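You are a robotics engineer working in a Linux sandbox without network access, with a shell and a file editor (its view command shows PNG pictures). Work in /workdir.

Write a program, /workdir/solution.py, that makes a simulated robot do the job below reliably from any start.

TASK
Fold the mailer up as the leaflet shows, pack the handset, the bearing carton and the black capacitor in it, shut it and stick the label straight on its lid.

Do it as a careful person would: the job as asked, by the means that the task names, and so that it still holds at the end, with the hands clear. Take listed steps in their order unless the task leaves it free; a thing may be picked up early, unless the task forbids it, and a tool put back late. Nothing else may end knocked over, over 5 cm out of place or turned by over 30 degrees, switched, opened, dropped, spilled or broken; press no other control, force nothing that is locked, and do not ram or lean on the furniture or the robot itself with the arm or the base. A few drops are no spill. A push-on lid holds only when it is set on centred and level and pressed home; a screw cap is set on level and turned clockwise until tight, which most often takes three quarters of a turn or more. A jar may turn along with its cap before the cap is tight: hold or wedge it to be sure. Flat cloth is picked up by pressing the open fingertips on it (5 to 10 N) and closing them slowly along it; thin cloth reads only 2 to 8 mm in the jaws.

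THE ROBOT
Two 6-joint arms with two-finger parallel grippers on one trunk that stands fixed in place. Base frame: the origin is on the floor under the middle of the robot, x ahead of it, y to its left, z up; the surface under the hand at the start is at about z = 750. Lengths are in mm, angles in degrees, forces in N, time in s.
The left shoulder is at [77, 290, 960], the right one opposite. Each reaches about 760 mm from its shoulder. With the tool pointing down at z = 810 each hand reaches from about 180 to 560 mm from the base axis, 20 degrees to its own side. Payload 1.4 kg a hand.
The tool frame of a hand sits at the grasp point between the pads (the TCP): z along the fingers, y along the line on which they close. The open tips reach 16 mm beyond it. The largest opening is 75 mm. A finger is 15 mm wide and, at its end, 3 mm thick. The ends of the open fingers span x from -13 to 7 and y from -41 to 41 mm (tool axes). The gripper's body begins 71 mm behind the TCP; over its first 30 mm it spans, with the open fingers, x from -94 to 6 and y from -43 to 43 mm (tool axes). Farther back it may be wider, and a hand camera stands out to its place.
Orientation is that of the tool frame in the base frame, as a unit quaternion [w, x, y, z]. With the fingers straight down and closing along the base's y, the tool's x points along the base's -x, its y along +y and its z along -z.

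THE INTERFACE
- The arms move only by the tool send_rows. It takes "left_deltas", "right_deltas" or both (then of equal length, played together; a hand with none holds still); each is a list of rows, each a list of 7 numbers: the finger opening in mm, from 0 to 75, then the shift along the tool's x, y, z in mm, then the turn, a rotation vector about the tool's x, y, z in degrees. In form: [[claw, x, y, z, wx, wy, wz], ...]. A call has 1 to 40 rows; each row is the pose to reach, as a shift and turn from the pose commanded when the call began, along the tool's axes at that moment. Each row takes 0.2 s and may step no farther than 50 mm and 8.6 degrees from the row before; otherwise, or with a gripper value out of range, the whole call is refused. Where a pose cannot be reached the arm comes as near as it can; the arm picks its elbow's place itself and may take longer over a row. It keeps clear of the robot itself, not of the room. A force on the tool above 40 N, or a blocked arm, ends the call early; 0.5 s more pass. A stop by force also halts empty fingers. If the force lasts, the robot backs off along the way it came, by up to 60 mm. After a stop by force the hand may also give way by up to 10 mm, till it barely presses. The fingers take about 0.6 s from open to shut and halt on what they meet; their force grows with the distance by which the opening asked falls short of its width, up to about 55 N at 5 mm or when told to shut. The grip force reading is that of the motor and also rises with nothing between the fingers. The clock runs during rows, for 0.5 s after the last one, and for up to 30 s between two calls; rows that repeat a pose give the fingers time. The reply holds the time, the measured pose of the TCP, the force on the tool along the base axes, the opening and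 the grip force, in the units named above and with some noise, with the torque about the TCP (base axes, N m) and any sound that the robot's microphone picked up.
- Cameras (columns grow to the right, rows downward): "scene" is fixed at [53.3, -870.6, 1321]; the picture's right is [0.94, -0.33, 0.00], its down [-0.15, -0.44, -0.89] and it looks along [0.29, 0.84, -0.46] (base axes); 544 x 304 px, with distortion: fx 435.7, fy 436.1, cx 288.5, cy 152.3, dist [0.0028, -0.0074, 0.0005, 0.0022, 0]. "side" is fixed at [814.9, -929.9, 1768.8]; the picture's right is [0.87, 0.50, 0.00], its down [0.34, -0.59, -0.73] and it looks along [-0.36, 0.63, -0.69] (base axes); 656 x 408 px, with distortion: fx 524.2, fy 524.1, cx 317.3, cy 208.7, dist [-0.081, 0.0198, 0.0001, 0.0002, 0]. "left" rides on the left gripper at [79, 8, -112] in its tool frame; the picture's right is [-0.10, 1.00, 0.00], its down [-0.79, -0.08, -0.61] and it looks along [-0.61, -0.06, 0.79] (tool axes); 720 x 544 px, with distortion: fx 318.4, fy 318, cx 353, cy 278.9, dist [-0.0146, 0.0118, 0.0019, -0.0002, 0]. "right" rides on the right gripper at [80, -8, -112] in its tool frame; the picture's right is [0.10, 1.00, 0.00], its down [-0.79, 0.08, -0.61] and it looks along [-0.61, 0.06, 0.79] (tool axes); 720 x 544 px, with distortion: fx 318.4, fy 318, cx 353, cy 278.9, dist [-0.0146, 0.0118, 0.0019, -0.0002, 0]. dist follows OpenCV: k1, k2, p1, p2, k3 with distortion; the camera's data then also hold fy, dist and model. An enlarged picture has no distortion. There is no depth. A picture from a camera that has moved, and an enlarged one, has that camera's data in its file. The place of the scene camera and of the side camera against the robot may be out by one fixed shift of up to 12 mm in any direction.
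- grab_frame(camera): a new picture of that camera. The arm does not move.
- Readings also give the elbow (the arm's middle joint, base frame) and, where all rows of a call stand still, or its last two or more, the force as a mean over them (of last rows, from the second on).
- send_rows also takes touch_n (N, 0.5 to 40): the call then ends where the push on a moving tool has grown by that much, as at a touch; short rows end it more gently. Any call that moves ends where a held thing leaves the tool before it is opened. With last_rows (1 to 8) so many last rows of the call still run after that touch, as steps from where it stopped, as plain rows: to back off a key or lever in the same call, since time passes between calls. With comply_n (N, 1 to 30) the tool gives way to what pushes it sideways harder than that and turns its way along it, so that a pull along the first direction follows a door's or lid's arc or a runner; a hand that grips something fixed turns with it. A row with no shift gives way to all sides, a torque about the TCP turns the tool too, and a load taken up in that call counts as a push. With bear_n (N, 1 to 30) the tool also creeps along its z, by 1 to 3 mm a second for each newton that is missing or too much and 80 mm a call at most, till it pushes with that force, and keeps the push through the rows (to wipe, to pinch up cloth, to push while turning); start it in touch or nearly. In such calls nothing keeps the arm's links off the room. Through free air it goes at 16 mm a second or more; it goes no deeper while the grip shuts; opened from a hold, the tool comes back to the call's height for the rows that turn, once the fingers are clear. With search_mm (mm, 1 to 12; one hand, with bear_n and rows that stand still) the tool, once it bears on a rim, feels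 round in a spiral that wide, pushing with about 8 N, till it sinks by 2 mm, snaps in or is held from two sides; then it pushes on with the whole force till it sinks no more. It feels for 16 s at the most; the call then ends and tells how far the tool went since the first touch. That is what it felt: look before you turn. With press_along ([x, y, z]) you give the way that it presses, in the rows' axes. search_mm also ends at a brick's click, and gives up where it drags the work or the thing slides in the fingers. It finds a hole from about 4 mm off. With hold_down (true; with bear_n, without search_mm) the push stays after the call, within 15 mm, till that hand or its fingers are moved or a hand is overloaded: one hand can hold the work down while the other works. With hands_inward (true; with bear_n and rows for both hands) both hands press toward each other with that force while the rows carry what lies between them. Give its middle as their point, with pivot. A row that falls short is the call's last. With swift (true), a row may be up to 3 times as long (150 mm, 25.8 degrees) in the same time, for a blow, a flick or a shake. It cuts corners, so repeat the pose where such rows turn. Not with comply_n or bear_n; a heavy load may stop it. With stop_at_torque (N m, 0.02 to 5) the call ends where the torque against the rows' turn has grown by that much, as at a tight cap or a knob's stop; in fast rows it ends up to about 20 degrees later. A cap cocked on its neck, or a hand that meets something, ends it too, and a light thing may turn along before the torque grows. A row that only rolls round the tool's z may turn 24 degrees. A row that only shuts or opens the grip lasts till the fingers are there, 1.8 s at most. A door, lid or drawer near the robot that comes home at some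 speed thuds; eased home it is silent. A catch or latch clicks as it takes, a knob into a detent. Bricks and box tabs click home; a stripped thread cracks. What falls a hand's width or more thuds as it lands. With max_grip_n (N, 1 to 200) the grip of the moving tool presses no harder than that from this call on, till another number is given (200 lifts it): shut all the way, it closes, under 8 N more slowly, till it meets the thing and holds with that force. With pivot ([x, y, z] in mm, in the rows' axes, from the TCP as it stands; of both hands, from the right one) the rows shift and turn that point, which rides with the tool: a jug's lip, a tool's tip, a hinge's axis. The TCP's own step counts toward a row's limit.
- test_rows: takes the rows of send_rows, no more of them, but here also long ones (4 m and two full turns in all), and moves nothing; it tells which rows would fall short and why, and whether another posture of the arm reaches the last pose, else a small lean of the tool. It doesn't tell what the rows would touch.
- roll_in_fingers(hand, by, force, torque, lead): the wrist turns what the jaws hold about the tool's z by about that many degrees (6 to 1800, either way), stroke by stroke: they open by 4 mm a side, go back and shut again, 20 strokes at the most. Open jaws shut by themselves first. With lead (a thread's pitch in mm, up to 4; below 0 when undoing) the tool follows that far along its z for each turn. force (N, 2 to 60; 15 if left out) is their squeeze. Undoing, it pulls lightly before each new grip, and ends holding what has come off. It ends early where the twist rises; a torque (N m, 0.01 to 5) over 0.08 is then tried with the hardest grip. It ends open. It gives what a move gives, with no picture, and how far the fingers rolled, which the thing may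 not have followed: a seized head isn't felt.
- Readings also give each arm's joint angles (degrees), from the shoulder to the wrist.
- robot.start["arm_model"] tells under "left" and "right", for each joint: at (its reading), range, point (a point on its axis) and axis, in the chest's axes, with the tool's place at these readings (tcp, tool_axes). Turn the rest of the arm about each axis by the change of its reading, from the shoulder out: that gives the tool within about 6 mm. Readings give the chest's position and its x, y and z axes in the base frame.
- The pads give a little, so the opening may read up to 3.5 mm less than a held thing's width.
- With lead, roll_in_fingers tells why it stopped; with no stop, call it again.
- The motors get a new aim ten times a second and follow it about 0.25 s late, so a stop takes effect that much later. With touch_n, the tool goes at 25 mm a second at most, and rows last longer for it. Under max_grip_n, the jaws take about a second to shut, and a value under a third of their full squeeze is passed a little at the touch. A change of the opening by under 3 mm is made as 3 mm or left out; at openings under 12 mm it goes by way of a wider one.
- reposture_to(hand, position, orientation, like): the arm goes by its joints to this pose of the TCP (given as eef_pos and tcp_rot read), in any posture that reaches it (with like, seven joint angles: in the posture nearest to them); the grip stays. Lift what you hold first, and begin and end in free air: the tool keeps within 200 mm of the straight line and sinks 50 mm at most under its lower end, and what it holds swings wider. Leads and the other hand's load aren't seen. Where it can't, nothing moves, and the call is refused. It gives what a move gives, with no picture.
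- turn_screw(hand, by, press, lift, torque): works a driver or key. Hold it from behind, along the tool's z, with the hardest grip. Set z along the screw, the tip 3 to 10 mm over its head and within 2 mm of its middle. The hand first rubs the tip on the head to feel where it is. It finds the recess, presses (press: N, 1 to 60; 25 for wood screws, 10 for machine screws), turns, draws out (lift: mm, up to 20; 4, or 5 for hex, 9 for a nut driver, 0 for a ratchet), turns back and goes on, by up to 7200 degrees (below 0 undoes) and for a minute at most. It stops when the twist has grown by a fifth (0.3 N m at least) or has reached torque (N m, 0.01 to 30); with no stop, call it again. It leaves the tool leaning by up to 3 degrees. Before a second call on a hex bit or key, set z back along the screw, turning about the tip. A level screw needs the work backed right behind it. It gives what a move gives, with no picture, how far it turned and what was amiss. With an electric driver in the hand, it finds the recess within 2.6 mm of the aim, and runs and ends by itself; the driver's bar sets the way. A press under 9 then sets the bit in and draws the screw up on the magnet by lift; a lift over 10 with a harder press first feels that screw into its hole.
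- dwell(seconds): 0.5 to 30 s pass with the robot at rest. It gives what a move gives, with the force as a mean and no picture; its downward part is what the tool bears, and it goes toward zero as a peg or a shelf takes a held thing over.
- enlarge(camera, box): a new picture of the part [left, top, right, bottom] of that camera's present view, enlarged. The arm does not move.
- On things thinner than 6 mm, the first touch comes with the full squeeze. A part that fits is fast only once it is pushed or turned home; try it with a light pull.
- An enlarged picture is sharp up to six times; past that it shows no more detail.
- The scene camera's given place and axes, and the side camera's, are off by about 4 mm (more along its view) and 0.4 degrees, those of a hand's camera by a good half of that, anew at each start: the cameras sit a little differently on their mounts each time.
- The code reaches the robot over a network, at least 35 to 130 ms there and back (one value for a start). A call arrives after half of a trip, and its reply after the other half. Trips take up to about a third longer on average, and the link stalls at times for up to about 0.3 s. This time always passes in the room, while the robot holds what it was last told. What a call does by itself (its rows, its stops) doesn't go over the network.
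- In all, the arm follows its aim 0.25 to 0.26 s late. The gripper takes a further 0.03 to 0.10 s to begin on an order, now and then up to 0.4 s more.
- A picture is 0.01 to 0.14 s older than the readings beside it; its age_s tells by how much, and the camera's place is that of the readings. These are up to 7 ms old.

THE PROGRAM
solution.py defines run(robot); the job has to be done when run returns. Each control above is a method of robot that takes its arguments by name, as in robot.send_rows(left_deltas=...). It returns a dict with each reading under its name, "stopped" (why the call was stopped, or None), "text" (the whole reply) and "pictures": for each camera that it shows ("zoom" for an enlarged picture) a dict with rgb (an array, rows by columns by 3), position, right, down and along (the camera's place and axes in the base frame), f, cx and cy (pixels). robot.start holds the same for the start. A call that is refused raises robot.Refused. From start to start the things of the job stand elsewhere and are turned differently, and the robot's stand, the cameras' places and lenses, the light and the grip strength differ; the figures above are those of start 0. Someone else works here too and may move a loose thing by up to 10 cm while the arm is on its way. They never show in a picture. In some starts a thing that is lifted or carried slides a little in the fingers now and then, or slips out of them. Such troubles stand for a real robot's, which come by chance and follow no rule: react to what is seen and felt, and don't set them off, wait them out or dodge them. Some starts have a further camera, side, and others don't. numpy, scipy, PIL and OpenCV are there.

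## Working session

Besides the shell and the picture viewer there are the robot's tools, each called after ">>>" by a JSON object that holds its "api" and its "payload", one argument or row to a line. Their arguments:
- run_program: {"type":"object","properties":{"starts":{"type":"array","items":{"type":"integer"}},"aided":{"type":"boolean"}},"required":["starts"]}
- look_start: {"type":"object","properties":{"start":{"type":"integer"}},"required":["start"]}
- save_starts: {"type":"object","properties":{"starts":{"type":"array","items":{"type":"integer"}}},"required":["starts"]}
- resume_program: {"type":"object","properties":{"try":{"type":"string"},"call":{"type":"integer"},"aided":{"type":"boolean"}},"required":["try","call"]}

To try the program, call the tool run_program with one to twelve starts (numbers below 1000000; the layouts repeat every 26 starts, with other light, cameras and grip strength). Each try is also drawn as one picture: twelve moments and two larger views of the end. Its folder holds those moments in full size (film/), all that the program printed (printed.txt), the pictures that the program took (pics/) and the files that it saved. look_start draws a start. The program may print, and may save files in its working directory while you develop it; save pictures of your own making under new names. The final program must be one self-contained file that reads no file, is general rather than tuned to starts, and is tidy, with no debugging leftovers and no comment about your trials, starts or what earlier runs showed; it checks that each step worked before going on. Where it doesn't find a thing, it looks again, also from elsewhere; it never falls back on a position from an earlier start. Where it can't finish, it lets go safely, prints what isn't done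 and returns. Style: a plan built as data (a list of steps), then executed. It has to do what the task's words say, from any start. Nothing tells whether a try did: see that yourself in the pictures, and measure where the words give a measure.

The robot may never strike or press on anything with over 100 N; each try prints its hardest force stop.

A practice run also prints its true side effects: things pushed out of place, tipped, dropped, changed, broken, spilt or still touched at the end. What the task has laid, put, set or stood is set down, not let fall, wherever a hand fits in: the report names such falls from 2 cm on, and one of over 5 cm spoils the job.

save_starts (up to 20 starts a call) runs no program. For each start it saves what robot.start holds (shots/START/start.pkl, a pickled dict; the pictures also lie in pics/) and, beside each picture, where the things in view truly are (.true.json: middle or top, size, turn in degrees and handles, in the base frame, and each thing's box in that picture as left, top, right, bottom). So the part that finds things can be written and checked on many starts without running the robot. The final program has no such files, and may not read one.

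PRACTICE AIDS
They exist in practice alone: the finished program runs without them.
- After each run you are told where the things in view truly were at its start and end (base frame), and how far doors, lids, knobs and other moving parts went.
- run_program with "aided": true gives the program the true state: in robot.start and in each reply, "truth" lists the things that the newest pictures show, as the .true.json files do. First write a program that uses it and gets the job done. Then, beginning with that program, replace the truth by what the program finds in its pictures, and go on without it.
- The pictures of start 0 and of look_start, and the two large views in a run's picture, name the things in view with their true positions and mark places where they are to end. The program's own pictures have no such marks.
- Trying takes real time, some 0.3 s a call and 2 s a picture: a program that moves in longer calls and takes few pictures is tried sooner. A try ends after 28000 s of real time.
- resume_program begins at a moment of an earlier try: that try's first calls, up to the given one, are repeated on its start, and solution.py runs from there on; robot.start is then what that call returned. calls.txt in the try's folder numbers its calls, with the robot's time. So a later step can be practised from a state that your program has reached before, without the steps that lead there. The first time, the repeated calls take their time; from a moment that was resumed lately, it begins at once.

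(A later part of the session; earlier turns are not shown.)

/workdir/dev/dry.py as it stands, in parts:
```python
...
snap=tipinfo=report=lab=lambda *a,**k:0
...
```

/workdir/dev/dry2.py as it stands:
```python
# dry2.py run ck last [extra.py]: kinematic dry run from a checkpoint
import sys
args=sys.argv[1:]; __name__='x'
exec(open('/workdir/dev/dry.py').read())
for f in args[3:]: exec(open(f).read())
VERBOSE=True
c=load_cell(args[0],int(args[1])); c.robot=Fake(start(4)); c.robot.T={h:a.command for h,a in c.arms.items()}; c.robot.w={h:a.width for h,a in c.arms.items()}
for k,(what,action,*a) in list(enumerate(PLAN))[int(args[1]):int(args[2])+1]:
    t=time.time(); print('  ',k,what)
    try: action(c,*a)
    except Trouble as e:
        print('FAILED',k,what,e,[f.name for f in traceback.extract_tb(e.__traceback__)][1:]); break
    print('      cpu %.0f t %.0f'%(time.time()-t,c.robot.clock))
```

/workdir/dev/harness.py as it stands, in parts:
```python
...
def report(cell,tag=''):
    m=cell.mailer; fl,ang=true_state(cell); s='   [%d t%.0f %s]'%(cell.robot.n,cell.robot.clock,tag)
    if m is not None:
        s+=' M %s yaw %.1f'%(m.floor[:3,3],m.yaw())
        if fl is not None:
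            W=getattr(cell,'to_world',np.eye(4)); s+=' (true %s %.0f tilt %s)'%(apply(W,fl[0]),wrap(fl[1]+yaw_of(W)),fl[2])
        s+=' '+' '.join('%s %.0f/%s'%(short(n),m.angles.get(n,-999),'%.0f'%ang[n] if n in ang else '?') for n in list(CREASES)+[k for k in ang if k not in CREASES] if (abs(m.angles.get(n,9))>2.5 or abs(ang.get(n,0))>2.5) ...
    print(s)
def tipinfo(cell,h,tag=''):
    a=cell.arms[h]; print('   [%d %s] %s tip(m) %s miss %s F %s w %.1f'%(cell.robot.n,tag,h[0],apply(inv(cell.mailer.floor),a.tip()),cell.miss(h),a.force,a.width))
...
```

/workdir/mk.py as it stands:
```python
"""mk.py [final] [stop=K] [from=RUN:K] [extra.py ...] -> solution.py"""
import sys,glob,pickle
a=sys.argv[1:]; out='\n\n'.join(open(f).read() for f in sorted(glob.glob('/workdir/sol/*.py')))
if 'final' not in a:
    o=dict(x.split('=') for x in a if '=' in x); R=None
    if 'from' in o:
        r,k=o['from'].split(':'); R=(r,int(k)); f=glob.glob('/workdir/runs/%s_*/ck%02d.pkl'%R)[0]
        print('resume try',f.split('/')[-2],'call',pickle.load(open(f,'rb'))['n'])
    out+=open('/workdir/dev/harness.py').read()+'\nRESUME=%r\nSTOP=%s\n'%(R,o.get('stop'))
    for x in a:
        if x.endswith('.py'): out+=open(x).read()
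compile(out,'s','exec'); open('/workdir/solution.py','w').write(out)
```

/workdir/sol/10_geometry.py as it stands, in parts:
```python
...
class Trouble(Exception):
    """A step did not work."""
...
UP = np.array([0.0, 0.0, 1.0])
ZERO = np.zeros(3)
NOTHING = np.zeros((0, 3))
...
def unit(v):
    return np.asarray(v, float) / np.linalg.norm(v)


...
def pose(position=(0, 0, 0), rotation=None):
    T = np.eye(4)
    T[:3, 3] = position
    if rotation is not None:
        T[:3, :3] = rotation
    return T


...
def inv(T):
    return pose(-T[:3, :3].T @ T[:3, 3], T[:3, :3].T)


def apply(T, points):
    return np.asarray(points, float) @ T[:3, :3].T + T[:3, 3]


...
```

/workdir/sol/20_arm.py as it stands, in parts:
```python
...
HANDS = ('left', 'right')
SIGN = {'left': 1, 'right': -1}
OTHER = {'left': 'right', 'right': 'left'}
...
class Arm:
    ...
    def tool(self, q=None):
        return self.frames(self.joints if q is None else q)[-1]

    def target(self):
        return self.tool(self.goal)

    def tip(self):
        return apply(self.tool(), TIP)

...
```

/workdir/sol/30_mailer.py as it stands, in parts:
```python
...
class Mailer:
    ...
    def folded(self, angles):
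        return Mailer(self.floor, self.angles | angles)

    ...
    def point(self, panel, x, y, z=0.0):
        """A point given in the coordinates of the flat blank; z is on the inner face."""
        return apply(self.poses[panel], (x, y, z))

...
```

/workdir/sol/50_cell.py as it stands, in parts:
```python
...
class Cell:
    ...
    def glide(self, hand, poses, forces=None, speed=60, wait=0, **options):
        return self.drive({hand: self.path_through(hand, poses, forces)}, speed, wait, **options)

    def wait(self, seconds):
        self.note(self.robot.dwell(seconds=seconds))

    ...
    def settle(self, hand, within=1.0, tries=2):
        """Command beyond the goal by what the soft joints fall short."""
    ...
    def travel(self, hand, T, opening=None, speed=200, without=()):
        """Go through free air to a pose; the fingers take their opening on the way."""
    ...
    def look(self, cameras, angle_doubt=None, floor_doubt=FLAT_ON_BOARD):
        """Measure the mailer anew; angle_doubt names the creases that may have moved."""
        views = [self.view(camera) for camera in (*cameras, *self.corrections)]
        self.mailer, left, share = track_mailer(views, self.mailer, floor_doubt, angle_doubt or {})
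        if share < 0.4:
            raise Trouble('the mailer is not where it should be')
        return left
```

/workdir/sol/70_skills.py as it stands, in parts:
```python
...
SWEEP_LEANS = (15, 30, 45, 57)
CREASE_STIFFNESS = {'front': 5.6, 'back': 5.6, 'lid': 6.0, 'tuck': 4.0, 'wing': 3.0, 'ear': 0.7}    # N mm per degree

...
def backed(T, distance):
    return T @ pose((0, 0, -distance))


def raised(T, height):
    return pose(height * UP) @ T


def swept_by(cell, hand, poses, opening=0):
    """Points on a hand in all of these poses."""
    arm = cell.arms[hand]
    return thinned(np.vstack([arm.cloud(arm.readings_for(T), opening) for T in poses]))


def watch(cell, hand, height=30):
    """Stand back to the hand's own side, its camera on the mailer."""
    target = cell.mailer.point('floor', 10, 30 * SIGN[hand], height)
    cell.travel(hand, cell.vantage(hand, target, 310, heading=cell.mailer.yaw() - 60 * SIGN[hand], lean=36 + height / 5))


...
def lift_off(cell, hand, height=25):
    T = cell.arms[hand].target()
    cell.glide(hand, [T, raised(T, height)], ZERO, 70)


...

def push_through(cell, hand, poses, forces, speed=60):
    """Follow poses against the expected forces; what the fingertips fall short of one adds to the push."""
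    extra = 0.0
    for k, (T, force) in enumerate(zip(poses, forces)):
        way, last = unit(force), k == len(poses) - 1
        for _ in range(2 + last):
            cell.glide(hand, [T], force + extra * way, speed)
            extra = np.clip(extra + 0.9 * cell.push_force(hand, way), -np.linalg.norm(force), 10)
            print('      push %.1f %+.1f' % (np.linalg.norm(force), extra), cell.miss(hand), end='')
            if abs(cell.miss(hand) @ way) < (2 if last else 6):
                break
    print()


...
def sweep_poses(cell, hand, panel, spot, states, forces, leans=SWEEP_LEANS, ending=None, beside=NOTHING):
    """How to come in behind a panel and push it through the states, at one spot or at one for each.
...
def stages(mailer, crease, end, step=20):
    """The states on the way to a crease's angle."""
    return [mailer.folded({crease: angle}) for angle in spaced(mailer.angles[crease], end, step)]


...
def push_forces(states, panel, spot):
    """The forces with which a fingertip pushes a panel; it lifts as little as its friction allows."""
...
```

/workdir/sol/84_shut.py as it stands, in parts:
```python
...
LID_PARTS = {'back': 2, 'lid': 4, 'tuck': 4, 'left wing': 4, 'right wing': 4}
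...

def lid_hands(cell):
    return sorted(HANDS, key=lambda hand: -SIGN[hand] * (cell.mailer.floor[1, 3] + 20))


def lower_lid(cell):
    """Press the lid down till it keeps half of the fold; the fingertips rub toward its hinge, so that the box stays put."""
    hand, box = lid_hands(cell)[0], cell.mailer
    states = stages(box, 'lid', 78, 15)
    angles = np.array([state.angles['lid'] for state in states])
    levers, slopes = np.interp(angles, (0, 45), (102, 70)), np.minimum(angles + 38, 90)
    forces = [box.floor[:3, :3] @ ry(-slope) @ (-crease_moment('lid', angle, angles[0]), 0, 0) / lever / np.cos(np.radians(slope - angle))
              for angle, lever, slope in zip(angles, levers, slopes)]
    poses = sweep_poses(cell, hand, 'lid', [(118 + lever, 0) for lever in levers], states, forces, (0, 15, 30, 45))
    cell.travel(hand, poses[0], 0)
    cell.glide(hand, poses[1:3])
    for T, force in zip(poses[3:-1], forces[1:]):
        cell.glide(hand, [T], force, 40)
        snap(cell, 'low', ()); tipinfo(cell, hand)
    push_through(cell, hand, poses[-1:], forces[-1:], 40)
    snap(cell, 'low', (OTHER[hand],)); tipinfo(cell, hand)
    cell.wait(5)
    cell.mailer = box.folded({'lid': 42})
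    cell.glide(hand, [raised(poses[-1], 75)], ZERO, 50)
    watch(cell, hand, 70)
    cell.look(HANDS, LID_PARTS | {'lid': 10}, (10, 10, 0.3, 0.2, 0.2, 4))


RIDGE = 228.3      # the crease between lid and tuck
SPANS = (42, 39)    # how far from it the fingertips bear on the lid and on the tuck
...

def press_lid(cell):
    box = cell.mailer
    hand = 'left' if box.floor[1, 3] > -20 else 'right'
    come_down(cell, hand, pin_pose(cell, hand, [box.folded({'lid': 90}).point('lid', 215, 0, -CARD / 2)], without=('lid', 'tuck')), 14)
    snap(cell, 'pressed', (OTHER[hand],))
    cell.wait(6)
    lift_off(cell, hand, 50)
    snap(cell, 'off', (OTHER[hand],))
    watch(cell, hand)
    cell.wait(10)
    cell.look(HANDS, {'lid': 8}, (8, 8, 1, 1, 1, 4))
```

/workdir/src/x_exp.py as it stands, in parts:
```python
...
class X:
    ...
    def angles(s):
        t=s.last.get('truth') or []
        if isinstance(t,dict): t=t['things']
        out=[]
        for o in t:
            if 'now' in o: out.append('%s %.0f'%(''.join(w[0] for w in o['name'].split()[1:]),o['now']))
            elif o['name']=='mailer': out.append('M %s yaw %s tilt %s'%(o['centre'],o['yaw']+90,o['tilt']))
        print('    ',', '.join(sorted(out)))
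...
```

```bash
cd /workdir && python3 - <<'E'
s=open('sol/84_shut.py').read()
i=s.index('def lower_lid'); j=s.index('RIDGE = 228.3')
s=s[:i]+'''def plan_pressing(cell, states, forces):
    """Which hand presses the lid down and how, and the poses of the other one, which keeps the box from sliding along."""
    for hand in lid_hands(cell):
        with suppress(Trouble):
            poses = sweep_poses(cell, hand, 'lid', (208, 0), states, forces, (0, 15, 30, 45))
            return hand, poses, sweep_poses(cell, OTHER[hand], 'front', (-90, -8 * SIGN[hand]), states[-2:-1], [ZERO], (45, 57, 70),
                                            beside=swept_by(cell, hand, poses[:-1]))
    raise Trouble('the hands have no room to lower the lid')


def lower_lid(cell):
    """Press the lid down till it keeps about half of the fold."""
    box = cell.mailer
    states = stages(box, 'lid', 58, 15) + [box.folded({'lid': 80})]
    forces = push_forces(states, 'lid', (208, 0))
    hand, poses, stop = plan_pressing(cell, states, forces)
    other = OTHER[hand]
    cell.travel(other, stop[0], 0)
    cell.glide(other, stop[1:])
    cell.settle(other)
    cell.travel(hand, poses[0], 0)
    cell.glide(hand, poses[1:3])
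    cell.glide(other, stop[-1:], 1.5 * box.floor[:3, 0])
    for T, force in zip(poses[3:-1], forces[1:]):
        push_through(cell, hand, [T], [force], 40)
        snap(cell, 'low', ()); tipinfo(cell, hand); tipinfo(cell, other)
    cell.mailer = states[-2]
    cell.glide(other, stop[1::-1], ZERO)
    watch(cell, other, 70)
    push_through(cell, hand, poses[-1:], forces[-1:], 40)
    snap(cell, 'low', (OTHER[hand],)); tipinfo(cell, hand)
    cell.wait(5)
    cell.mailer = box.folded({'lid': 43})
    cell.glide(hand, [raised(poses[-1], 85)], ZERO, 50)
    watch(cell, hand, 70)
    cell.look(HANDS, LID_PARTS | {'lid': 10}, (10, 10, 0.3, 0.2, 0.2, 4))
    if cell.mailer.angles['lid'] < 30:
        raise Trouble('the lid does not stay down')


'''+s[j:]
open('sol/84_shut.py','w').write(s)
E
OMP_NUM_THREADS=1 python3 dev/dry2.py 068 35 35 2>&1 | tail -30; python3 mk.py from=068:35 stop=38
```

```text
   35 lower the lid
     l h-81 l15 s150 r21 m12 | h-81 l15 s150 r13 m21 | h-81 l15 s150 r9 m22 | h-111 l30 s180 r14 m13 | h-111 l30 s180 r16 m19 | h-111 l30 s180 r18 m25 | h-111 l30 s180 r19 m30 | h-111 l30 s180 r18 m33
     r h39 l57 s60 r25 m27 | h39 l57 s60 r17 m34 | h39 l57 s60 r14 m35
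      push 0.9 +0.0 [0. 0. 0.]
      push 1.6 +0.0 [0. 0. 0.]
      push 1.6 +0.0 [0. 0. 0.]
      push 1.6 +0.0 [0. 0. 0.]
      push 2.2 +0.0 [0. 0. 0.]
      cpu 2 t 33
resume try 068_start4 call 820
```

>>> {"api": "resume_program", "payload": {
  "try": "068_start4",
  "call": 820,
  "aided": true
}}

```text
start 4: the program ran to its end; ended at 850 s after 84 calls; force stops 0; side effects: post box flap is still touched; picture: runs/073_start4/film.png
truly, at the start (base frame, mm): mailer middle [437.0, 10.0, 763.0], turned -90.0 degrees; handset middle [420.0, 396.0, 770.0], turned -44.0 degrees; mailer inside top [441.0, 10.0, 764.0], turned -90.0 degrees; bearing carton middle [320.0, 214.0, 770.0], turned 106.0 degrees; black capacitor middle [486.0, 304.0, 771.0], turned -36.0 degrees; label middle [477.0, -310.0, 837.0], turned -90.0 degrees; mailer right front ear middle [352.0, -98.0, 763.0], turned to -0.0 degrees (shut 90.0, open 0.0); mailer front wall middle [350.0, 10.0, 763.0], turned to 0.0 degrees (shut 90.0, open 0.0); mailer left front ear middle [352.0, 118.0, 763.0], turned to -0.0 degrees (shut 90.0, open 0.0); mailer left inner wall middle [437.0, 193.0, 763.0], turned to -0.0 degrees (shut 90.0, open 0.0); mailer left wall top middle [437.0, 160.0, 763.0], turned to -0.0 degrees (shut 90.0, open 0.0); mailer left outer wall middle [437.0, 127.0, 763.0], turned to 0.0 degrees (shut 90.0, open 0.0); mailer right outer wall middle [437.0, -107.0, 763.0], turned to 0.0 degrees (shut 90.0, open 0.0); mailer right wall top middle [437.0, -140.0, 763.0], turned to -0.0 degrees (shut 90.0, open 0.0); mailer right inner wall middle [437.0, -173.0, 763.0], turned to -0.0 degrees (shut 90.0, open 0.0); mailer left back ear middle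 [522.0, 118.0, 763.0], turned to 0.0 degrees (shut 90.0, open 0.0)
truly, at the end (base frame, mm): mailer middle [434.0, 81.0, 763.0], turned -82.0 degrees; handset middle [441.0, 79.0, 772.0], turned -85.0 degrees; mailer inside top [438.0, 81.0, 764.0], turned -82.0 degrees; bearing carton middle [418.0, 36.0, 772.0], turned 91.0 degrees; black capacitor middle [449.0, 119.0, 773.0], turned 9.0 degrees; label middle [477.0, -310.0, 837.0], turned -90.0 degrees; mailer tuck flap middle [375.0, 72.0, 864.0], turned to 71.7 degrees (shut 90.0, open 0.0); mailer lid middle [442.0, 82.0, 854.0], turned to 57.5 degrees (shut 90.0, open 0.0); mailer left lid wing middle [419.0, 156.0, 834.0], turned to 91.7 degrees (shut 90.0, open 0.0); mailer front wall middle [379.0, 73.0, 794.0], turned to 89.7 degrees (shut 90.0, open 0.0); mailer left wall top middle [423.0, 163.0, 825.0], turned to 82.0 degrees (shut 90.0, open 0.0); mailer right lid wing middle [440.0, 2.0, 834.0], turned to 88.4 degrees (shut 90.0, open 0.0); mailer right wall top middle [446.0, -2.0, 825.0], turned to 87.7 degrees (shut 90.0, open 0.0); mailer left inner wall middle [423.0, 161.0, 795.0], turned to 97.3 degrees (shut 90.0, open 0.0); mailer back wall middle [489.0, 88.0, 794.0], turned to 91.0 degrees (shut 90.0, open 0.0); mailer left outer wall middle [422.0, 166.0, 794.0], turned to 89.6 degrees (shut 90.0, open 0.0)
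truly, parts that move: mailer right front ear turns from 90 (shut) to 0 (open) degrees: -0 at the start, -0 to 89.5 on the way, 89.5 at the end; mailer front wall turns from 90 (shut) to 0 (open) degrees: 0 at the start, 0 to 89.7 on the way, 89.7 at the end; mailer left front ear turns from 90 (shut) to 0 (open) degrees: -0 at the start, -0 to 89.5 on the way, 89.5 at the end; mailer left inner wall turns from 90 (shut) to 0 (open) degrees: -0 at the start, -0 to 97.4 on the way, 97.3 at the end; mailer left wall top turns from 90 (shut) to 0 (open) degrees: -0 at the start, -0 to 82 on the way, 82 at the end; mailer left outer wall turns from 90 (shut) to 0 (open) degrees: 0 at the start, 0 to 89.6 on the way, 89.6 at the end; mailer right outer wall turns from 90 (shut) to 0 (open) degrees: 0 at the start, 0 to 89.6 on the way, 89.6 at the end; mailer right wall top turns from 90 (shut) to 0 (open) degrees: -0 at the start, -0 to 87.7 on the way, 87.7 at the end
-3.9 -1.1  3. ] F [4.4 0.2 1.4] w 0.0
   [845 ] r tip(m) [-60.6  -8.9  33.9] miss [-3.3  0.3 -0.4] F [-1.1 -0.4 -0.1] w 0.0
      push 1.6 +0.1 [-5.2 -1.1  3.2]
   [848 t810 low] M [422.8  75.8 760.9] yaw 8.8 (true [420.8  78.  764. ] 9 tilt 1) front 86/90 back 89/? lid 3/53 tuck 61/62 LW 93/92 RW 89/88
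   [848 ] l tip(m) [ -9.5   0.4 112.6] miss [-5.2 -1.1  3.2] F [4.7 0.9 0.4] w 0.0
   [848 ] r tip(m) [-60.5  -8.9  33.9] miss [-3.4  0.3 -0.4] F [-1.1 -0.9  1.1] w 0.0
      push 2.2 -0.4 [-4.7 -1.9  2.6]
   [855 t816 low] M [422.8  75.8 760.9] yaw 8.8 (true [418.8  78.  763. ] 10 tilt 0) front 86/90 back 89/91 lid 58/79 tuck 61/62 LW 93/92 RW 89/89
   [855 ] l tip(m) [-24.8   1.2  82.8] miss [-4.7 -1.9  2.6] F [3.1 0.8 1. ] w 0.0
   [864 t826 real 97 cpu 3] M [419.9  76.8 761.1] yaw 10.1 (true [418.8  78.  763. ] 10 tilt 0) front 86/90 back 91/? lid 48/48 tuck 63/62 LW 97/92 RW 89/88
== 36 shut the lid (call 864)
   [876 ] l tip(m) [-32.4  -2.3 105.4] miss [ 0.3 -1.8  1.5] F [-0.4 -0.3 -0.4] w 63.8
   [880 t839 ridge] M [419.   76.  762.2] yaw 10.5 (true [418.8  78.  763. ] 10 tilt 0) front 86/90 back 91/91 lid 58/58 tuck 72/72 LW 97/92 RW 89/88
      spans [44.3 29. ] 63.8 (np.float64(-2.4746130327606375), np.float64(60.716853282548506))
      offset [-0.2  2.6  3.5]
   [886 ] l tip(m) [-25.4  -0.2 110.3] miss [ 2.7 -0.9  0.9] F [-4.2 -0.4 -1.1] w 55.9
   [890 t844 ridge] M [421.4  77.  761.8] yaw 10.0 (true [420.8  78.  763. ] 10 tilt 0) front 86/90 back 91/91 lid 57/56 tuck 73/73 LW 97/92 RW 89/88
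      depth -21.497411536317767 -21.30225033060819
      spans [42.  20.5] 55.9 (np.float64(-9.479508102908408), np.float64(52.737392875190565))
      offset [-0.2  3.2  4. ]
   [896 ] l tip(m) [-21.9   1.4 111.9] miss [ 3.3 -1.8  1.3] F [-4.6  1.4 -0.5] w 43.9
   [900 t849 ridge] M [429.   77.2 762.2] yaw 8.2 (true [427.8  79.  763. ] 8 tilt 0) front 86/90 back 91/91 lid 57/58 tuck 72/72 LW 97/92 RW 89/88
      depth -22.289713537666586 -19.909901684438495
      spans [34.6 15.2] 43.9 (np.float64(-10.49482155847367), np.float64(42.757836929258815))
FAILED Trouble('the fingers are not astride the lid and its tuck')
  File "solution.py", line 2218, in shut_lid
    ~~~~~~~~~~~^^^^^^^^^^^^^^^^^^^^^^^^^^^^^^^^^
    box, spans = cell.mailer, felt_spans(cell, hand, stance)
  File "solution.py", line 2176, in felt_spans

   [904 t849 fail] M [429.   77.2 762.2] yaw 8.2 (true [427.8  79.  763. ] 8 tilt 0) front 86/90 back 91/91 lid 57/58 tuck 72/72 LW 97/92 RW 89/88
```

```bash
cd /workdir && head -14 runs/073_start4/printed.txt | cut -c1-170; cp sol/84_shut.py exp/84_astride.py.txt; python3 - <<'E'
s=open('sol/84_shut.py').read()
i=s.index('def lid_hands')
s=s[:i]+'''LID_SPOT = 176      # near the hinge, where the push on the lid also presses the box onto the board
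TUCK_SPOT = 272
AJAR, DIPPED, TUCKED = 54, 68, 107    # the lid before and after the tuck's edge passes the front wall; the tuck then


def lid_poses(cell, hand, states, leans=SWEEP_LEANS, beside=NOTHING):
    spot = (LID_SPOT, 10 * SIGN[hand])
    forces = push_forces([cell.mailer.folded({'lid': 0})] + states, 'lid', spot)[1:]
    return sweep_poses(cell, hand, 'lid', spot, states, forces, leans, beside=beside), forces


def tuck_poses(cell, hand, box, beside=NOTHING):
    """How to push the tuck in under the lid that stands ajar, and to stay with it while the lid dips."""
    states = stages(box, 'tuck', TUCKED, 15)
    states.append(states[-1].folded({'lid': DIPPED}))
    spots = [(TUCK_SPOT - 8 * (state is states[-1]), -10 * SIGN[OTHER[hand]]) for state in states]
    forces = push_forces(states, 'tuck', spots[0])
    return sweep_poses(cell, hand, 'tuck', spots, states, forces, (30, 45, 57), beside=beside), forces, states


def plan_shutting(cell):
    """Which hand presses the lid down and how; the other one keeps the box from sliding along, and then tucks."""
    box = cell.mailer
    ajar = box.folded({'lid': max(AJAR, box.angles['lid'] + 2)})
    states = stages(box, 'lid', ajar.angles['lid'], 15)
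    for hand in sorted(HANDS, key=lambda hand: -SIGN[hand] * (box.floor[1, 3] + 20)):
        other = OTHER[hand]
        with suppress(Trouble):
            tucking = swept_by(cell, other, tuck_poses(cell, other, ajar)[0])
            poses, forces = lid_poses(cell, hand, states + [ajar.folded({'lid': lid, 'tuck': 100}) for lid in (DIPPED, 90)], beside=tucking)
            stop = sweep_poses(cell, other, 'front', (-102, -18 * SIGN[hand]), [ajar], [ZERO], (45, 57, 70), beside=swept_by(cell, hand, poses[:-2]))
            return hand, poses[:-2], forces[:-2], stop, ajar
    raise Trouble('the hands have no room to shut the lid')


def look_at_lid(cell):
    cell.look(HANDS, {'lid': 6, 'tuck': 8}, (6, 6, 1, 1, 1, 3))
    report(cell, 'lid')


def tuck_depth(box):
    """How far the tuck's edge is behind the front wall and below its top."""
    return (box.point('tuck', 285, 0) - box.point('front', -118, 0)) @ box.floor[:3, :3] @ [[1, 0], [0, 0], [0, -1]]


def lower_lid(cell):
    hand, poses, forces, stop, ajar = plan_shutting(cell)
    other = OTHER[hand]
    cell.travel(other, stop[0], 0)
    cell.glide(other, stop[1:])
    cell.settle(other)
    cell.travel(hand, poses[0], 0)
    cell.glide(hand, poses[1:3])
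    cell.glide(other, stop[-1:], 1.5 * ajar.floor[:3, 0])
    for T, force in zip(poses[3:], forces[1:]):
        push_through(cell, hand, [T], [force], 40)
        snap(cell, 'low', ()); tipinfo(cell, hand)
    cell.mailer = ajar
    cell.glide(other, stop[1::-1], ZERO)
    watch(cell, other, 70)
    look_at_lid(cell)


def press_lid_to(cell, hand, angle, force):
    """Turn the lid further with the fingertips that rest on it."""
    box, arm = cell.mailer, cell.arms[hand]
    spot = apply(inv(box.poses['lid']), arm.tip())
    states = stages(box, 'lid', angle, 12)[1:]
    poses = [pose(state.point('lid', *spot) - arm.tip()) @ arm.tool() for state in states]
    push_through(cell, hand, poses, [force * unit(state.poses['lid'][:3, 2] - UP) for state in states], 40)
    cell.mailer = states[-1]


def shut_lid(cell):
    """Steer the tuck in behind the front wall and push the lid home."""
    hand = min(HANDS, key=lambda hand: np.linalg.norm(cell.arms[hand].tip() - cell.mailer.point('lid', LID_SPOT, 0)))
    other = OTHER[hand]
    poses, forces, states = tuck_poses(cell, other, cell.mailer)
    cell.travel(other, poses[0], 0)
    cell.glide(other, poses[1:3])
    for T, force in zip(poses[3:-1], forces[1:]):
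        push_through(cell, other, [T], [force], 40)
        snap(cell, 'tuck', ()); tipinfo(cell, other); tipinfo(cell, hand)
    cell.mailer = states[-2]
    look_at_lid(cell)
    print('      depth', tuck_depth(cell.mailer))
    press_lid_to(cell, hand, DIPPED, 4.5)
    snap(cell, 'dip', ()); tipinfo(cell, other); tipinfo(cell, hand)
    look_at_lid(cell)
    print('      depth', tuck_depth(cell.mailer))
    T = cell.arms[other].target()
    cell.glide(other, [backed(pose(-8 * cell.mailer.floor[:3, 0]) @ T, 40)], ZERO)
    watch(cell, other, 70)
    snap(cell, 'free', (other,)); tipinfo(cell, hand)
    press_lid_to(cell, hand, 91, 7)
    cell.mailer = cell.mailer.folded({'tuck': 90})
    snap(cell, 'down', (OTHER[hand],)); tipinfo(cell, hand)
    cell.wait(4)
    lift_off(cell, hand, 50)
    snap(cell, 'off', (OTHER[hand],))
    watch(cell, hand)
    cell.look(HANDS, {'lid': 8}, (8, 8, 1, 1, 1, 4))


'''+s[s.index('def press_lid('):]
open('sol/84_shut.py','w').write(s)
s=open('sol/70_skills.py').read()
s=s.replace("'tuck': 4.0","'tuck': 2.8")
open('sol/70_skills.py','w').write(s)
E
OMP_NUM_THREADS=1 python3 dev/dry2.py 068 35 37 2>&1 | grep -v push | tail -30; python3 mk.py from=068:35 stop=38
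```

```text
== 35 lower the lid (call 820)
      push 0.9 +0.6 [-2.4 -0.  -0.2]      push 0.9 +1.1 [-1.9  0.3 -0.3]
   [837 t804 low] M [422.8  75.8 760.9] yaw 8.8 (true [422.8  77.  763. ] 9 tilt 0) front 86/87 back 89/? lid 3/10 tuck 61/63 LW 93/92 RW 89/88
   [837 ] l tip(m) [ 41.1  -0.6 150.6] miss [-1.9  0.3 -0.3] F [1.1 0.3 0.2] w 0.0
   [837 ] r tip(m) [-60.6  -9.   34. ] miss [-3.3  0.4 -0.5] F [-0.7 -1.1  1.2] w 0.0
      push 1.6 +0.8 [-4.6 -1.2  2.1]      push 1.6 +0.6 [-1.5 -0.4  4.2]
   [842 t807 low] M [422.8  75.8 760.9] yaw 8.8 (true [421.8  78.  764. ] 9 tilt 1) front 86/90 back 89/? lid 3/23 tuck 61/62 LW 93/92 RW 89/88
   [842 ] l tip(m) [ 19.7   0.2 138.9] miss [-1.5 -0.4  4.2] F [4.2 1.  0.5] w 0.0
   [842 ] r tip(m) [-60.6  -8.9  33.9] miss [-3.3  0.3 -0.4] F [-2.2 -1.1  1.1] w 0.0
      push 1.6 +0.2 [-3.9 -1.1  3. ]
   [845 t808 low] M [422.8  75.8 760.9] yaw 8.8 (true [420.8  77.  764. ] 9 tilt 1) front 86/90 back 89/? lid 3/37 tuck 61/62 LW 93/92 RW 89/88
   [845 ] l tip(m) [  3.4   0.5 127.9] miss [-3.9 -1.1  3. ] F [4.4 0.2 1.4] w 0.0
   [845 ] r tip(m) [-60.6  -8.9  33.9] miss [-3.3  0.3 -0.4] F [-1.1 -0.4 -0.1] w 0.0
      push 1.6 +0.1 [-5.2 -1.1  3.2]
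   35 lower the lid
     r h39 l57 s120 r26 m18 | h39 l57 s120 r18 m16 | h39 l57 s120 r25 m16 | h39 l57 s120 r26 m16 | h39 l57 s120 r27 m15 | h39 l57 s120 r27 m15 | h39 l57 s120 r25 m14 | h39 l57 s120 r15 m14
      scene 0 allowed 330 reach 60 room 60 ['h-81 l57 s180 r21 m12', 'h-81 l15 s-0 r21 m12', 'h-81 l15 s-30 r20 m15', 'h-81 l45 s-0 r20 m42']
      scene 1 allowed 330 reach 72 room 57 ['h-111 l45 s180 r12 m5', 'h-111 l45 s-150 r12 m11', 'h-111 l30 s180 r11 m11', 'h-111 l30 s30 r10 m4']
      scene 2 allowed 330 reach 76 room 7 ['h-111 l45 s180 r9 m8', 'h-111 l30 s150 r7 m6', 'h-111 l57 s-150 r6 m5', 'h-111 l45 s-150 r5 m13']
      scene 3 allowed 397 reach 108 room 35 ['h-111 l30 s120 r25 m6', 'h-111 l15 s120 r20 m7', 'h-111 l45 s150 r19 m6', 'h-111 l57 s180 r18 m5']
      scene 4 allowed 464 reach 154 room 79 ['h-111 l30 s120 r30 m11', 'h-111 l15 s120 r29 m12', 'h-111 l45 s90 r27 m5', 'h-111 l45 s120 r27 m7']
      scene 5 allowed 505 reach 190 room 114 ['h-141 l15 s60 r30 m4', 'h-111 l15 s120 r30 m17', 'h-81 l15 s90 r30 m30', 'h-111 l30 s30 r30 m19']
      scene 6 allowed 539 reach 212 room 140 ['h-171 l15 s-120 r30 m4', 'h-141 l15 s60 r30 m8', 'h-141 l15 s90 r30 m4', 'h-141 l15 s150 r30 m6']
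      scene 7 allowed 560 reach 227 room 142 ['h-171 l15 s-150 r30 m3', 'h-171 l15 s-120 r30 m8', 'h-141 l15 s30 r30 m17', 'h-141 l15 s60 r30 m13']
      scene 8 allowed 576 reach 247 room 132 ['h-171 l15 s90 r30 m7', 'h-171 l15 s-120 r30 m14', 'h-141 l15 s60 r30 m19', 'h-141 l15 s90 r30 m16']
     l h9 l30 s-90 r30 m43 | h9 l30 s-90 r16 m52 | h9 l30 s-90 r16 m53 | h9 l30 s-90 r17 m55 | h9 l30 s-90 r19 m56 | h9 l30 s-90 r22 m56 | h9 l30 s-90 r23 m56 | h9 l30 s-90 r17 m54
      scene 0 allowed 330 reach 8 room 6 ['h99 l57 s180 r21 m5', 'h99 l57 s-0 r20 m18', 'h99 l45 s30 r18 m10', 'h99 l57 s30 r17 m30']
      scene 1 allowed 330 reach 6 room 1 ['h99 l57 s-150 r6 m17', 'h99 l57 s-0 r0 m20', 'h99 l45 s30 r-1 m13', 'h69 l45 s-60 r-1 m36']
      scene 2 allowed 330 reach 11 room 0 ['h99 l57 s-150 r2 m24', 'h99 l57 s-90 r1 m12', 'h99 l57 s-120 r1 m13', 'h99 l45 s-150 r1 m5']
      scene 3 allowed 398 reach 35 room 2 ['h99 l57 s-90 r5 m24', 'h99 l57 s-60 r4 m24', 'h99 l45 s-120 r2 m16', 'h99 l30 s-150 r2 m11']
      scene 4 allowed 464 reach 73 room 9 ['h99 l45 s-60 r14 m15', 'h99 l57 s-60 r13 m33', 'h99 l30 s-150 r11 m24', 'h99 l45 s-30 r10 m23']
      scene 5 allowed 505 reach 102 room 13 ['h99 l30 s-150 r19 m30', 'h99 l57 s-60 r19 m35', 'h99 l45 s-30 r16 m32', 'h99 l57 s-30 r14 m35']
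      scene 6 allowed 539 reach 129 room 10 ['h99 l57 s-60 r18 m35', 'h99 l57 s-30 r18 m35', 'h99 l57 s-0 r15 m36', 'h99 l45 s-30 r15 m39']
      scene 7 allowed 560 reach 146 room 9 ['h99 l57 s-60 r19 m35', 'h129 l30 s150 r16 m4', 'h99 l57 s-30 r15 m36', 'h99 l45 s-60 r10 m40']
      scene 8 allowed 576 reach 159 room 7 ['h99 l57 s-30 r17 m36', 'h99 l57 s-60 r16 m35', 'h129 l30 s150 r13 m3', 'h99 l45 s-60 r10 m46']
FAILED 35 lower the lid the hands have no room to shut the lid ['lower_lid', 'plan_shutting']
resume try 068_start4 call 820
```

```bash
cd /workdir && python3 - <<'E'
s=open('sol/84_shut.py').read()
s=s.replace('''    spot = (LID_SPOT, 10 * SIGN[hand])
    forces = push_forces([cell.mailer.folded({'lid': 0})] + states, 'lid', spot)[1:]
    return sweep_poses(cell, hand, 'lid', spot, states, forces, leans, beside=beside), forces
''','''    spots = [(np.interp(state.angles['lid'], (0, AJAR), (210, LID_SPOT)), 10 * SIGN[hand]) for state in states]
    forces = [state.poses['lid'][:3, 2] * LID_MOMENT / (x - 118) for state, (x, _) in zip(states, spots)]
    return sweep_poses(cell, hand, 'lid', spots, states, forces, leans, beside=beside), forces
''')
s=s.replace("LID_SPOT = 176 ","LID_MOMENT = 160    # N mm\nLID_SPOT = 180 ")
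s=s.replace("    cell.glide(hand, poses[1:3])\n    cell.glide(other, stop[-1:]","    cell.glide(hand, poses[1:3])\n    cell.glide(other, stop[-1:]")
open('sol/84_shut.py','w').write(s)
E
OMP_NUM_THREADS=1 python3 dev/dry2.py 068 35 37 2>&1 | grep -v push | cut -c1-250| tail -30; python3 mk.py from=068:35 stop=38
```

```text
   35 lower the lid
     r h39 l57 s120 r26 m18 | h39 l57 s120 r18 m16 | h39 l57 s120 r25 m16 | h39 l57 s120 r26 m16 | h39 l57 s120 r27 m15 | h39 l57 s120 r27 m15 | h39 l57 s120 r25 m14 | h39 l57 s120 r15 m14
     l h-81 l15 s150 r22 m12 | h-81 l15 s150 r13 m21 | h-81 l15 s150 r9 m22 | h-111 l30 s180 r13 m13 | h-111 l30 s180 r17 m19 | h-111 l30 s180 r23 m24 | h-111 l30 s180 r26 m28 | h-111 l30 s180 r25 m31 | h-111 l30 s180 r23 m36
     r h39 l57 s60 r26 m25 | h39 l57 s60 r17 m32 | h39 l57 s60 r19 m33
      cpu 5 t 21
   36 shut the lid
     r h9 l45 s90 r15 m50 | h9 l45 s90 r16 m52 | h9 l45 s90 r30 m52 | h9 l45 s90 r30 m52 | h9 l45 s90 r25 m53 | h9 l45 s90 r26 m53 | h9 l45 s90 r27 m53 | h9 l45 s90 r17 m53
      depth [ 10.6 -13.9]
      depth [10.4 12.5]
      cpu 2 t 45
   37 press the lid home
     l h0 l0 s9 r21 m32 | h0 l0 s9 r29 m27
      cpu 2 t 72
resume try 068_start4 call 820
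```

>>> {"api": "resume_program", "payload": {
  "try": "068_start4",
  "call": 820,
  "aided": true
}}

```text
start 4: the program ran to its end; ended at 862 s after 106 calls; force stops 0; side effects: none; picture: runs/074_start4/film.png
truly, at the start (base frame, mm): mailer middle [437.0, 10.0, 763.0], turned -90.0 degrees; handset middle [420.0, 396.0, 770.0], turned -44.0 degrees; mailer inside top [441.0, 10.0, 764.0], turned -90.0 degrees; bearing carton middle [320.0, 214.0, 770.0], turned 106.0 degrees; black capacitor middle [486.0, 304.0, 771.0], turned -36.0 degrees; label middle [477.0, -310.0, 837.0], turned -90.0 degrees; mailer right front ear middle [352.0, -98.0, 763.0], turned to -0.0 degrees (shut 90.0, open 0.0); mailer front wall middle [350.0, 10.0, 763.0], turned to 0.0 degrees (shut 90.0, open 0.0); mailer left front ear middle [352.0, 118.0, 763.0], turned to -0.0 degrees (shut 90.0, open 0.0); mailer left inner wall middle [437.0, 193.0, 763.0], turned to -0.0 degrees (shut 90.0, open 0.0); mailer left wall top middle [437.0, 160.0, 763.0], turned to -0.0 degrees (shut 90.0, open 0.0); mailer left outer wall middle [437.0, 127.0, 763.0], turned to 0.0 degrees (shut 90.0, open 0.0); mailer right outer wall middle [437.0, -107.0, 763.0], turned to 0.0 degrees (shut 90.0, open 0.0); mailer right wall top middle [437.0, -140.0, 763.0], turned to -0.0 degrees (shut 90.0, open 0.0); mailer right inner wall middle [437.0, -173.0, 763.0], turned to -0.0 degrees (shut 90.0, open 0.0); mailer left back ear middle [522.0, 118.0, 763.0], turned to 0.0 degrees (shut 90.0, open 0.0)
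truly, at the end (base frame, mm): mailer middle [424.0, 79.0, 763.0], turned -79.0 degrees; handset middle [433.0, 78.0, 772.0], turned -83.0 degrees; bearing carton middle [410.0, 34.0, 772.0], turned 95.0 degrees; black capacitor middle [440.0, 118.0, 773.0], turned 11.0 degrees; label middle [477.0, -310.0, 837.0], turned -90.0 degrees; mailer left lid wing middle [406.0, 154.0, 842.0], turned to 91.6 degrees (shut 90.0, open 0.0); mailer left wall top middle [409.0, 161.0, 825.0], turned to 82.0 degrees (shut 90.0, open 0.0); mailer left front ear middle [377.0, 155.0, 793.0], turned to 89.5 degrees (shut 90.0, open 0.0); mailer left outer wall middle [408.0, 163.0, 794.0], turned to 89.6 degrees (shut 90.0, open 0.0); mailer left inner wall middle [409.0, 158.0, 795.0], turned to 97.3 degrees (shut 90.0, open 0.0); mailer right lid wing middle [435.0, 1.0, 842.0], turned to 88.4 degrees (shut 90.0, open 0.0); mailer tuck flap middle [367.0, 68.0, 889.0], turned to 46.9 degrees (shut 90.0, open 0.0); mailer right wall top middle [440.0, -3.0, 825.0], turned to 87.7 degrees (shut 90.0, open 0.0); mailer lid middle [436.0, 81.0, 859.0], turned to 50.2 degrees (shut 90.0, open 0.0); mailer right front ear middle [408.0, -9.0, 793.0], turned to 89.6 degrees (shut 90.0, open 0.0); mailer right outer wall middle [440.0, -6.0, 794.0], turned to 89.6 degrees (shut 90.0, open 0.0)
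truly, parts that move: mailer right front ear turns from 90 (shut) to 0 (open) degrees: -0 at the start, -0 to 89.6 on the way, 89.6 at the end; mailer front wall turns from 90 (shut) to 0 (open) degrees: 0 at the start, 0 to 88.7 on the way, 88.3 at the end; mailer left front ear turns from 90 (shut) to 0 (open) degrees: -0 at the start, -0 to 89.5 on the way, 89.5 at the end; mailer left inner wall turns from 90 (shut) to 0 (open) degrees: -0 at the start, -0 to 97.4 on the way, 97.3 at the end; mailer left wall top turns from 90 (shut) to 0 (open) degrees: -0 at the start, -0 to 82 on the way, 82 at the end; mailer left outer wall turns from 90 (shut) to 0 (open) degrees: 0 at the start, 0 to 89.6 on the way, 89.6 at the end; mailer right outer wall turns from 90 (shut) to 0 (open) degrees: 0 at the start, 0 to 89.6 on the way, 89.6 at the end; mailer right wall top turns from 90 (shut) to 0 (open) degrees: -0 at the start, -0 to 87.7 on the way, 87.7 at the end
4] miss [-1.6  0.2 -1.2] F [-3.1 -2.5  0.6] w 0.0
   [875 ] l tip(m) [ 16.1   8.1 101.1] miss [0.9 0.8 1.3] F [ 2.  -0.4 -0.3] w 0.0
   [879 t828 lid] M [420.2  75.6 762.5] yaw 10.6 (true [419.8  78.  763. ] 11 tilt 0) front 86/89 back 89/91 lid 51/49 tuck 105/105 LW 93/92 RW 89/88
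      depth [  9.9 -19.3]
      push 4.5 -0.3 [-0.7 -0.7  1.5]      push 4.5 +1.1 [-4.8 -1.1 -5.1]      push 4.5 +2.4 [-4.5 -1.2 -4.5]      push 4.5 +3.5 [-4.4 -1.5 -4.2]
   [888 t834 dip] M [420.2  75.6 762.5] yaw 10.6 (true [419.8  78.  763. ] 11 tilt 0) front 86/89 back 89/91 lid 68/59 tuck 105/103 LW 93/92 RW 89/88
   [888 ] r tip(m) [-46.4  -9.8  94.5] miss [-1.7  0.2 -1.1] F [-2.  -1.3  1.1] w 0.0
   [888 ] l tip(m) [11.6  9.4 90.9] miss [-4.4 -1.5 -4.2] F [4.2 1.4 8.5] w 0.0
   [892 t834 lid] M [420.7  76.2 761.6] yaw 10.5 (true [419.8  78.  763. ] 11 tilt 0) front 86/89 back 89/91 lid 60/59 tuck 102/103 LW 93/92 RW 89/88
      depth [ 4.7 -3.3]
   [897 t839 free] M [420.7  76.2 761.6] yaw 10.5 (true [419.8  78.  763. ] 11 tilt 0) front 86/87 back 89/91 lid 60/59 tuck 102/101 LW 93/92 RW 89/88
   [897 ] l tip(m) [11.5  9.1 91.4] miss [-4.  -1.6 -3.9] F [3.3 2.8 8.6] w 0.0
      push 7.0 +2.1 [-4.8 -0.9 -8.2]      push 7.0 +4.0 [-4.2 -1.  -7.6]      push 7.0 +7.9 [ -6.7  -1.2 -15.4]      push 7.0 +10.0 [ -6.3  -1.2 -14.7]      push 7.0 +10.0 [ -7.   -1.4 -23. ]      push 7.0 +10.0 [ -6.7  -1.5 -22.9]      push 7.0 +10.0 [ -6.7  -1.5 -23. ]
   [912 t846 down] M [420.7  76.2 761.6] yaw 10.5 (true [419.8  78.  763. ] 11 tilt 0) front 86/84 back 89/91 lid 91/60 tuck 90/97 LW 93/92 RW 89/88
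   [912 ] l tip(m) [10.4  9.4 86.7] miss [ -6.7  -1.5 -23. ] F [ 1.1  6.1 22.8] w 0.0
   [916 t854 off] M [420.7  76.2 761.6] yaw 10.5 (true [417.8  77.  763. ] 11 tilt 0) front 86/88 back 89/91 lid 91/50 tuck 90/47 LW 93/92 RW 89/88
   [922 t856 real 117 cpu 3] M [419.6  76.9 760.7] yaw 10.3 (true [417.8  77.  763. ] 11 tilt 0) front 86/? back 89/? lid 52/50 tuck 90/47 LW 93/92 RW 89/88
== 37 press the lid home (call 922)
FAILED Trouble('the left hand finds no way to [379.  69. 866.]')
    ~~~~~~~~~^^^^^^^^^^^^^^^^^^^^^^^^^^^^^^^^^^^^^^^^^^^^^^^^^^^^^^^^^^^^^^^^^^^^^^^^^^^^^^^^^^^^^^^^^^^^^^^^^^^^^^^^^^^^^^^^^^^^^^^^^^
    cell.travel(hand, raised(T, height), 0)
  File "solution.py", line 1078, in travel
  File "solution.py", line 972, in route

   [926 t856 fail] M [419.6  76.9 760.7] yaw 10.3 (true [417.8  77.  763. ] 11 tilt 0) front 86/? back 89/? lid 52/50 tuck 90/47 LW 93/92 RW 89/88
```

```bash
cd /workdir && head -24 runs/074_start4/printed.txt | cut -c1-170; python3 - <<'E'
s=open('sol/84_shut.py').read()
s=s.replace("AJAR, DIPPED, TUCKED = 54, 68, 107","AJAR, DIPPED, TUCKED = 54, 68, 112")
i=s.index('def press_lid_to'); j=s.index("    T = cell.arms[other].target()")
s=s[:i]+'''def turn_on(cell, hand, panel, angle, force):
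    """Turn a panel further with the fingertips that rest on it."""
    box, arm = cell.mailer, cell.arms[hand]
    spot = apply(inv(box.poses[panel]), arm.tip())
    states = stages(box, panel, angle, 12)[1:]
    poses = [pose(state.point(panel, *spot) - arm.tip()) @ arm.tool() for state in states]
    push_through(cell, hand, poses, [force * state.poses[panel][:3, 2] for state in states], 40, 4)
    cell.mailer = states[-1]


def bring_to(cell, hand, panel, angle, force, within=2.5):
    """Turn a panel on till it is seen at an angle."""
    for _ in range(3):
        if abs(cell.mailer.angles[panel] - angle) < within:
            return
        turn_on(cell, hand, panel, angle, force)
        look_at_lid(cell)
    if abs(cell.mailer.angles[panel] - angle) > 2 * within:
        raise Trouble(f'the {panel} does not follow the {hand} hand')


def shut_lid(cell):
    """Steer the tuck in behind the front wall and push the lid home."""
    hand = min(HANDS, key=lambda hand: np.linalg.norm(cell.arms[hand].tip() - cell.mailer.point('lid', LID_SPOT, 0)))
    other = OTHER[hand]
    bring_to(cell, hand, 'lid', AJAR, 3)
    poses, forces, states = tuck_poses(cell, other, cell.mailer)
    cell.travel(other, poses[0], 0)
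    cell.glide(other, poses[1:3])
    push_through(cell, other, poses[3:-1], forces[1:-1], 40)
    cell.mailer = states[-2]
    look_at_lid(cell)
    bring_to(cell, other, 'tuck', TUCKED, 3)
    print('      depth', tuck_depth(cell.mailer))
    bring_to(cell, hand, 'lid', DIPPED, 4.5)
    print('      depth', tuck_depth(cell.mailer))
'''+s[j:]
s=s.replace("press_lid_to(cell, hand, 91, 7)","turn_on(cell, hand, 'lid', 91, 6)")
s=s.replace("cell.look(HANDS, {'lid': 6, 'tuck': 8}","cell.look(HANDS, {'lid': 6, 'tuck': 8, 'front': 2, 'back': 1}")
open('sol/84_shut.py','w').write(s)
s=open('sol/70_skills.py').read()
s=s.replace("def push_through(cell, hand, poses, forces, speed=60):","def push_through(cell, hand, poses, forces, speed=60, most=10):").replace("-np.linalg.norm(force), 10)","-np.linalg.norm(force), most)")
open('sol/70_skills.py','w').write(s)
E
OMP_NUM_THREADS=1 python3 dev/dry2.py 068 35 37 2>&1 | grep -v push | cut -c1-250| tail -3; python3 mk.py from=074:36 stop=38
```

```text
== 35 lower the lid (call 820)
      push 1.9 -0.1 [ 0.6  0.8 -0.8]
   [840 t808 low] M [422.8  75.8 760.9] yaw 8.8 (true [422.8  77.  763. ] 9 tilt 0) front 86/87 back 89/? lid 3/10 tuck 61/63 LW 93/92 RW 89/88
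   [840 ] l tip(m) [ 41.8   9.3 144.9] miss [ 0.6  0.8 -0.8] F [-5.6  0.9 -0.4] w 0.0
      push 2.1 +0.3 [-2.7  0.1  2.9]
   [843 t810 low] M [422.8  75.8 760.9] yaw 8.8 (true [419.8  78.  763. ] 11 tilt 0) front 86/89 back 89/91 lid 3/19 tuck 61/62 LW 93/92 RW 89/88
   [843 ] l tip(m) [ 30.1   9.5 129.2] miss [-2.7  0.1  2.9] F [6.9 0.1 0.4] w 0.0
      push 2.3 -0.1 [-2.  -0.7  3.3]
   [846 t811 low] M [422.8  75.8 760.9] yaw 8.8 (true [419.8  78.  763. ] 11 tilt 0) front 86/89 back 89/91 lid 3/34 tuck 61/62 LW 93/92 RW 89/?
   [846 ] l tip(m) [ 18.6  10.4 114.5] miss [-2.  -0.7  3.3] F [3.7 0.5 0.6] w 0.0
      push 2.6 -0.5 [1.4 0.5 1.7]      push 2.6 -1.0 [1.6 0.5 1.7]      push 2.6 -1.3 [1.  0.5 1.4]
   [853 t815 low] M [422.8  75.8 760.9] yaw 8.8 (true [419.8  78.  763. ] 11 tilt 0) front 86/89 back 89/91 lid 3/50 tuck 61/62 LW 93/92 RW 89/88
   [853 ] l tip(m) [ 10.1   9.7 102.1] miss [1.  0.5 1.4] F [2.5 0.2 0.6] w 0.0
   [861 t819 lid] M [419.8  76.3 761.6] yaw 10.5 (true [419.8  78.  763. ] 11 tilt 0) front 86/89 back 89/91 lid 51/50 tuck 62/62 LW 93/92 RW 89/88
   [861 t819 real 72 cpu 6] M [419.8  76.3 761.6] yaw 10.5 (true [419.8  78.  763. ] 11 tilt 0) front 86/89 back 89/91 lid 51/50 tuck 62/62 LW 93/92 RW 89/88
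== 36 shut the lid (call 861)
      push 1.0 -0.2 [-1.   0.1 -0.3]
   [869 t826 tuck] M [419.8  76.3 761.6] yaw 10.5 (true [419.8  78.  763. ] 11 tilt 0) front 86/89 back 89/91 lid 51/50 tuck 62/76 LW 93/92 RW 89/88
   [869 ] r tip(m) [-62.9 -10.4 109.3] miss [-1.   0.1 -0.3] F [-2.4 -1.2  1.1] w 0.0
   [869 ] l tip(m) [ 16.3   8.2 101.1] miss [0.8 0.7 1.3] F [ 2.4 -0.6  0.3] w 0.0
      push 1.9 -0.3 [-0.8  0.  -0.1]
   [872 t827 tuck] M [419.8  76.3 761.6] yaw 10.5 (true [419.8  78.  763. ] 11 tilt 0) front 86/89 back 89/91 lid 51/50 tuck 62/91 LW 93/92 RW 89/88
   [872 ] r tip(m) [-56.1 -10.2 100.8] miss [-0.8  0.  -0.1] F [-0.3 -1.3 -0.4] w 0.0
   [872 ] l tip(m) [ 16.3   8.2 101.1] miss [0.8 0.7 1.3] F [ 0.9  0.5 -0.4] w 0.0
   37 press the lid home
     l h0 l0 s9 r21 m32 | h0 l0 s9 r29 m27
      cpu 2 t 72
resume try 074_start4 call 861
```

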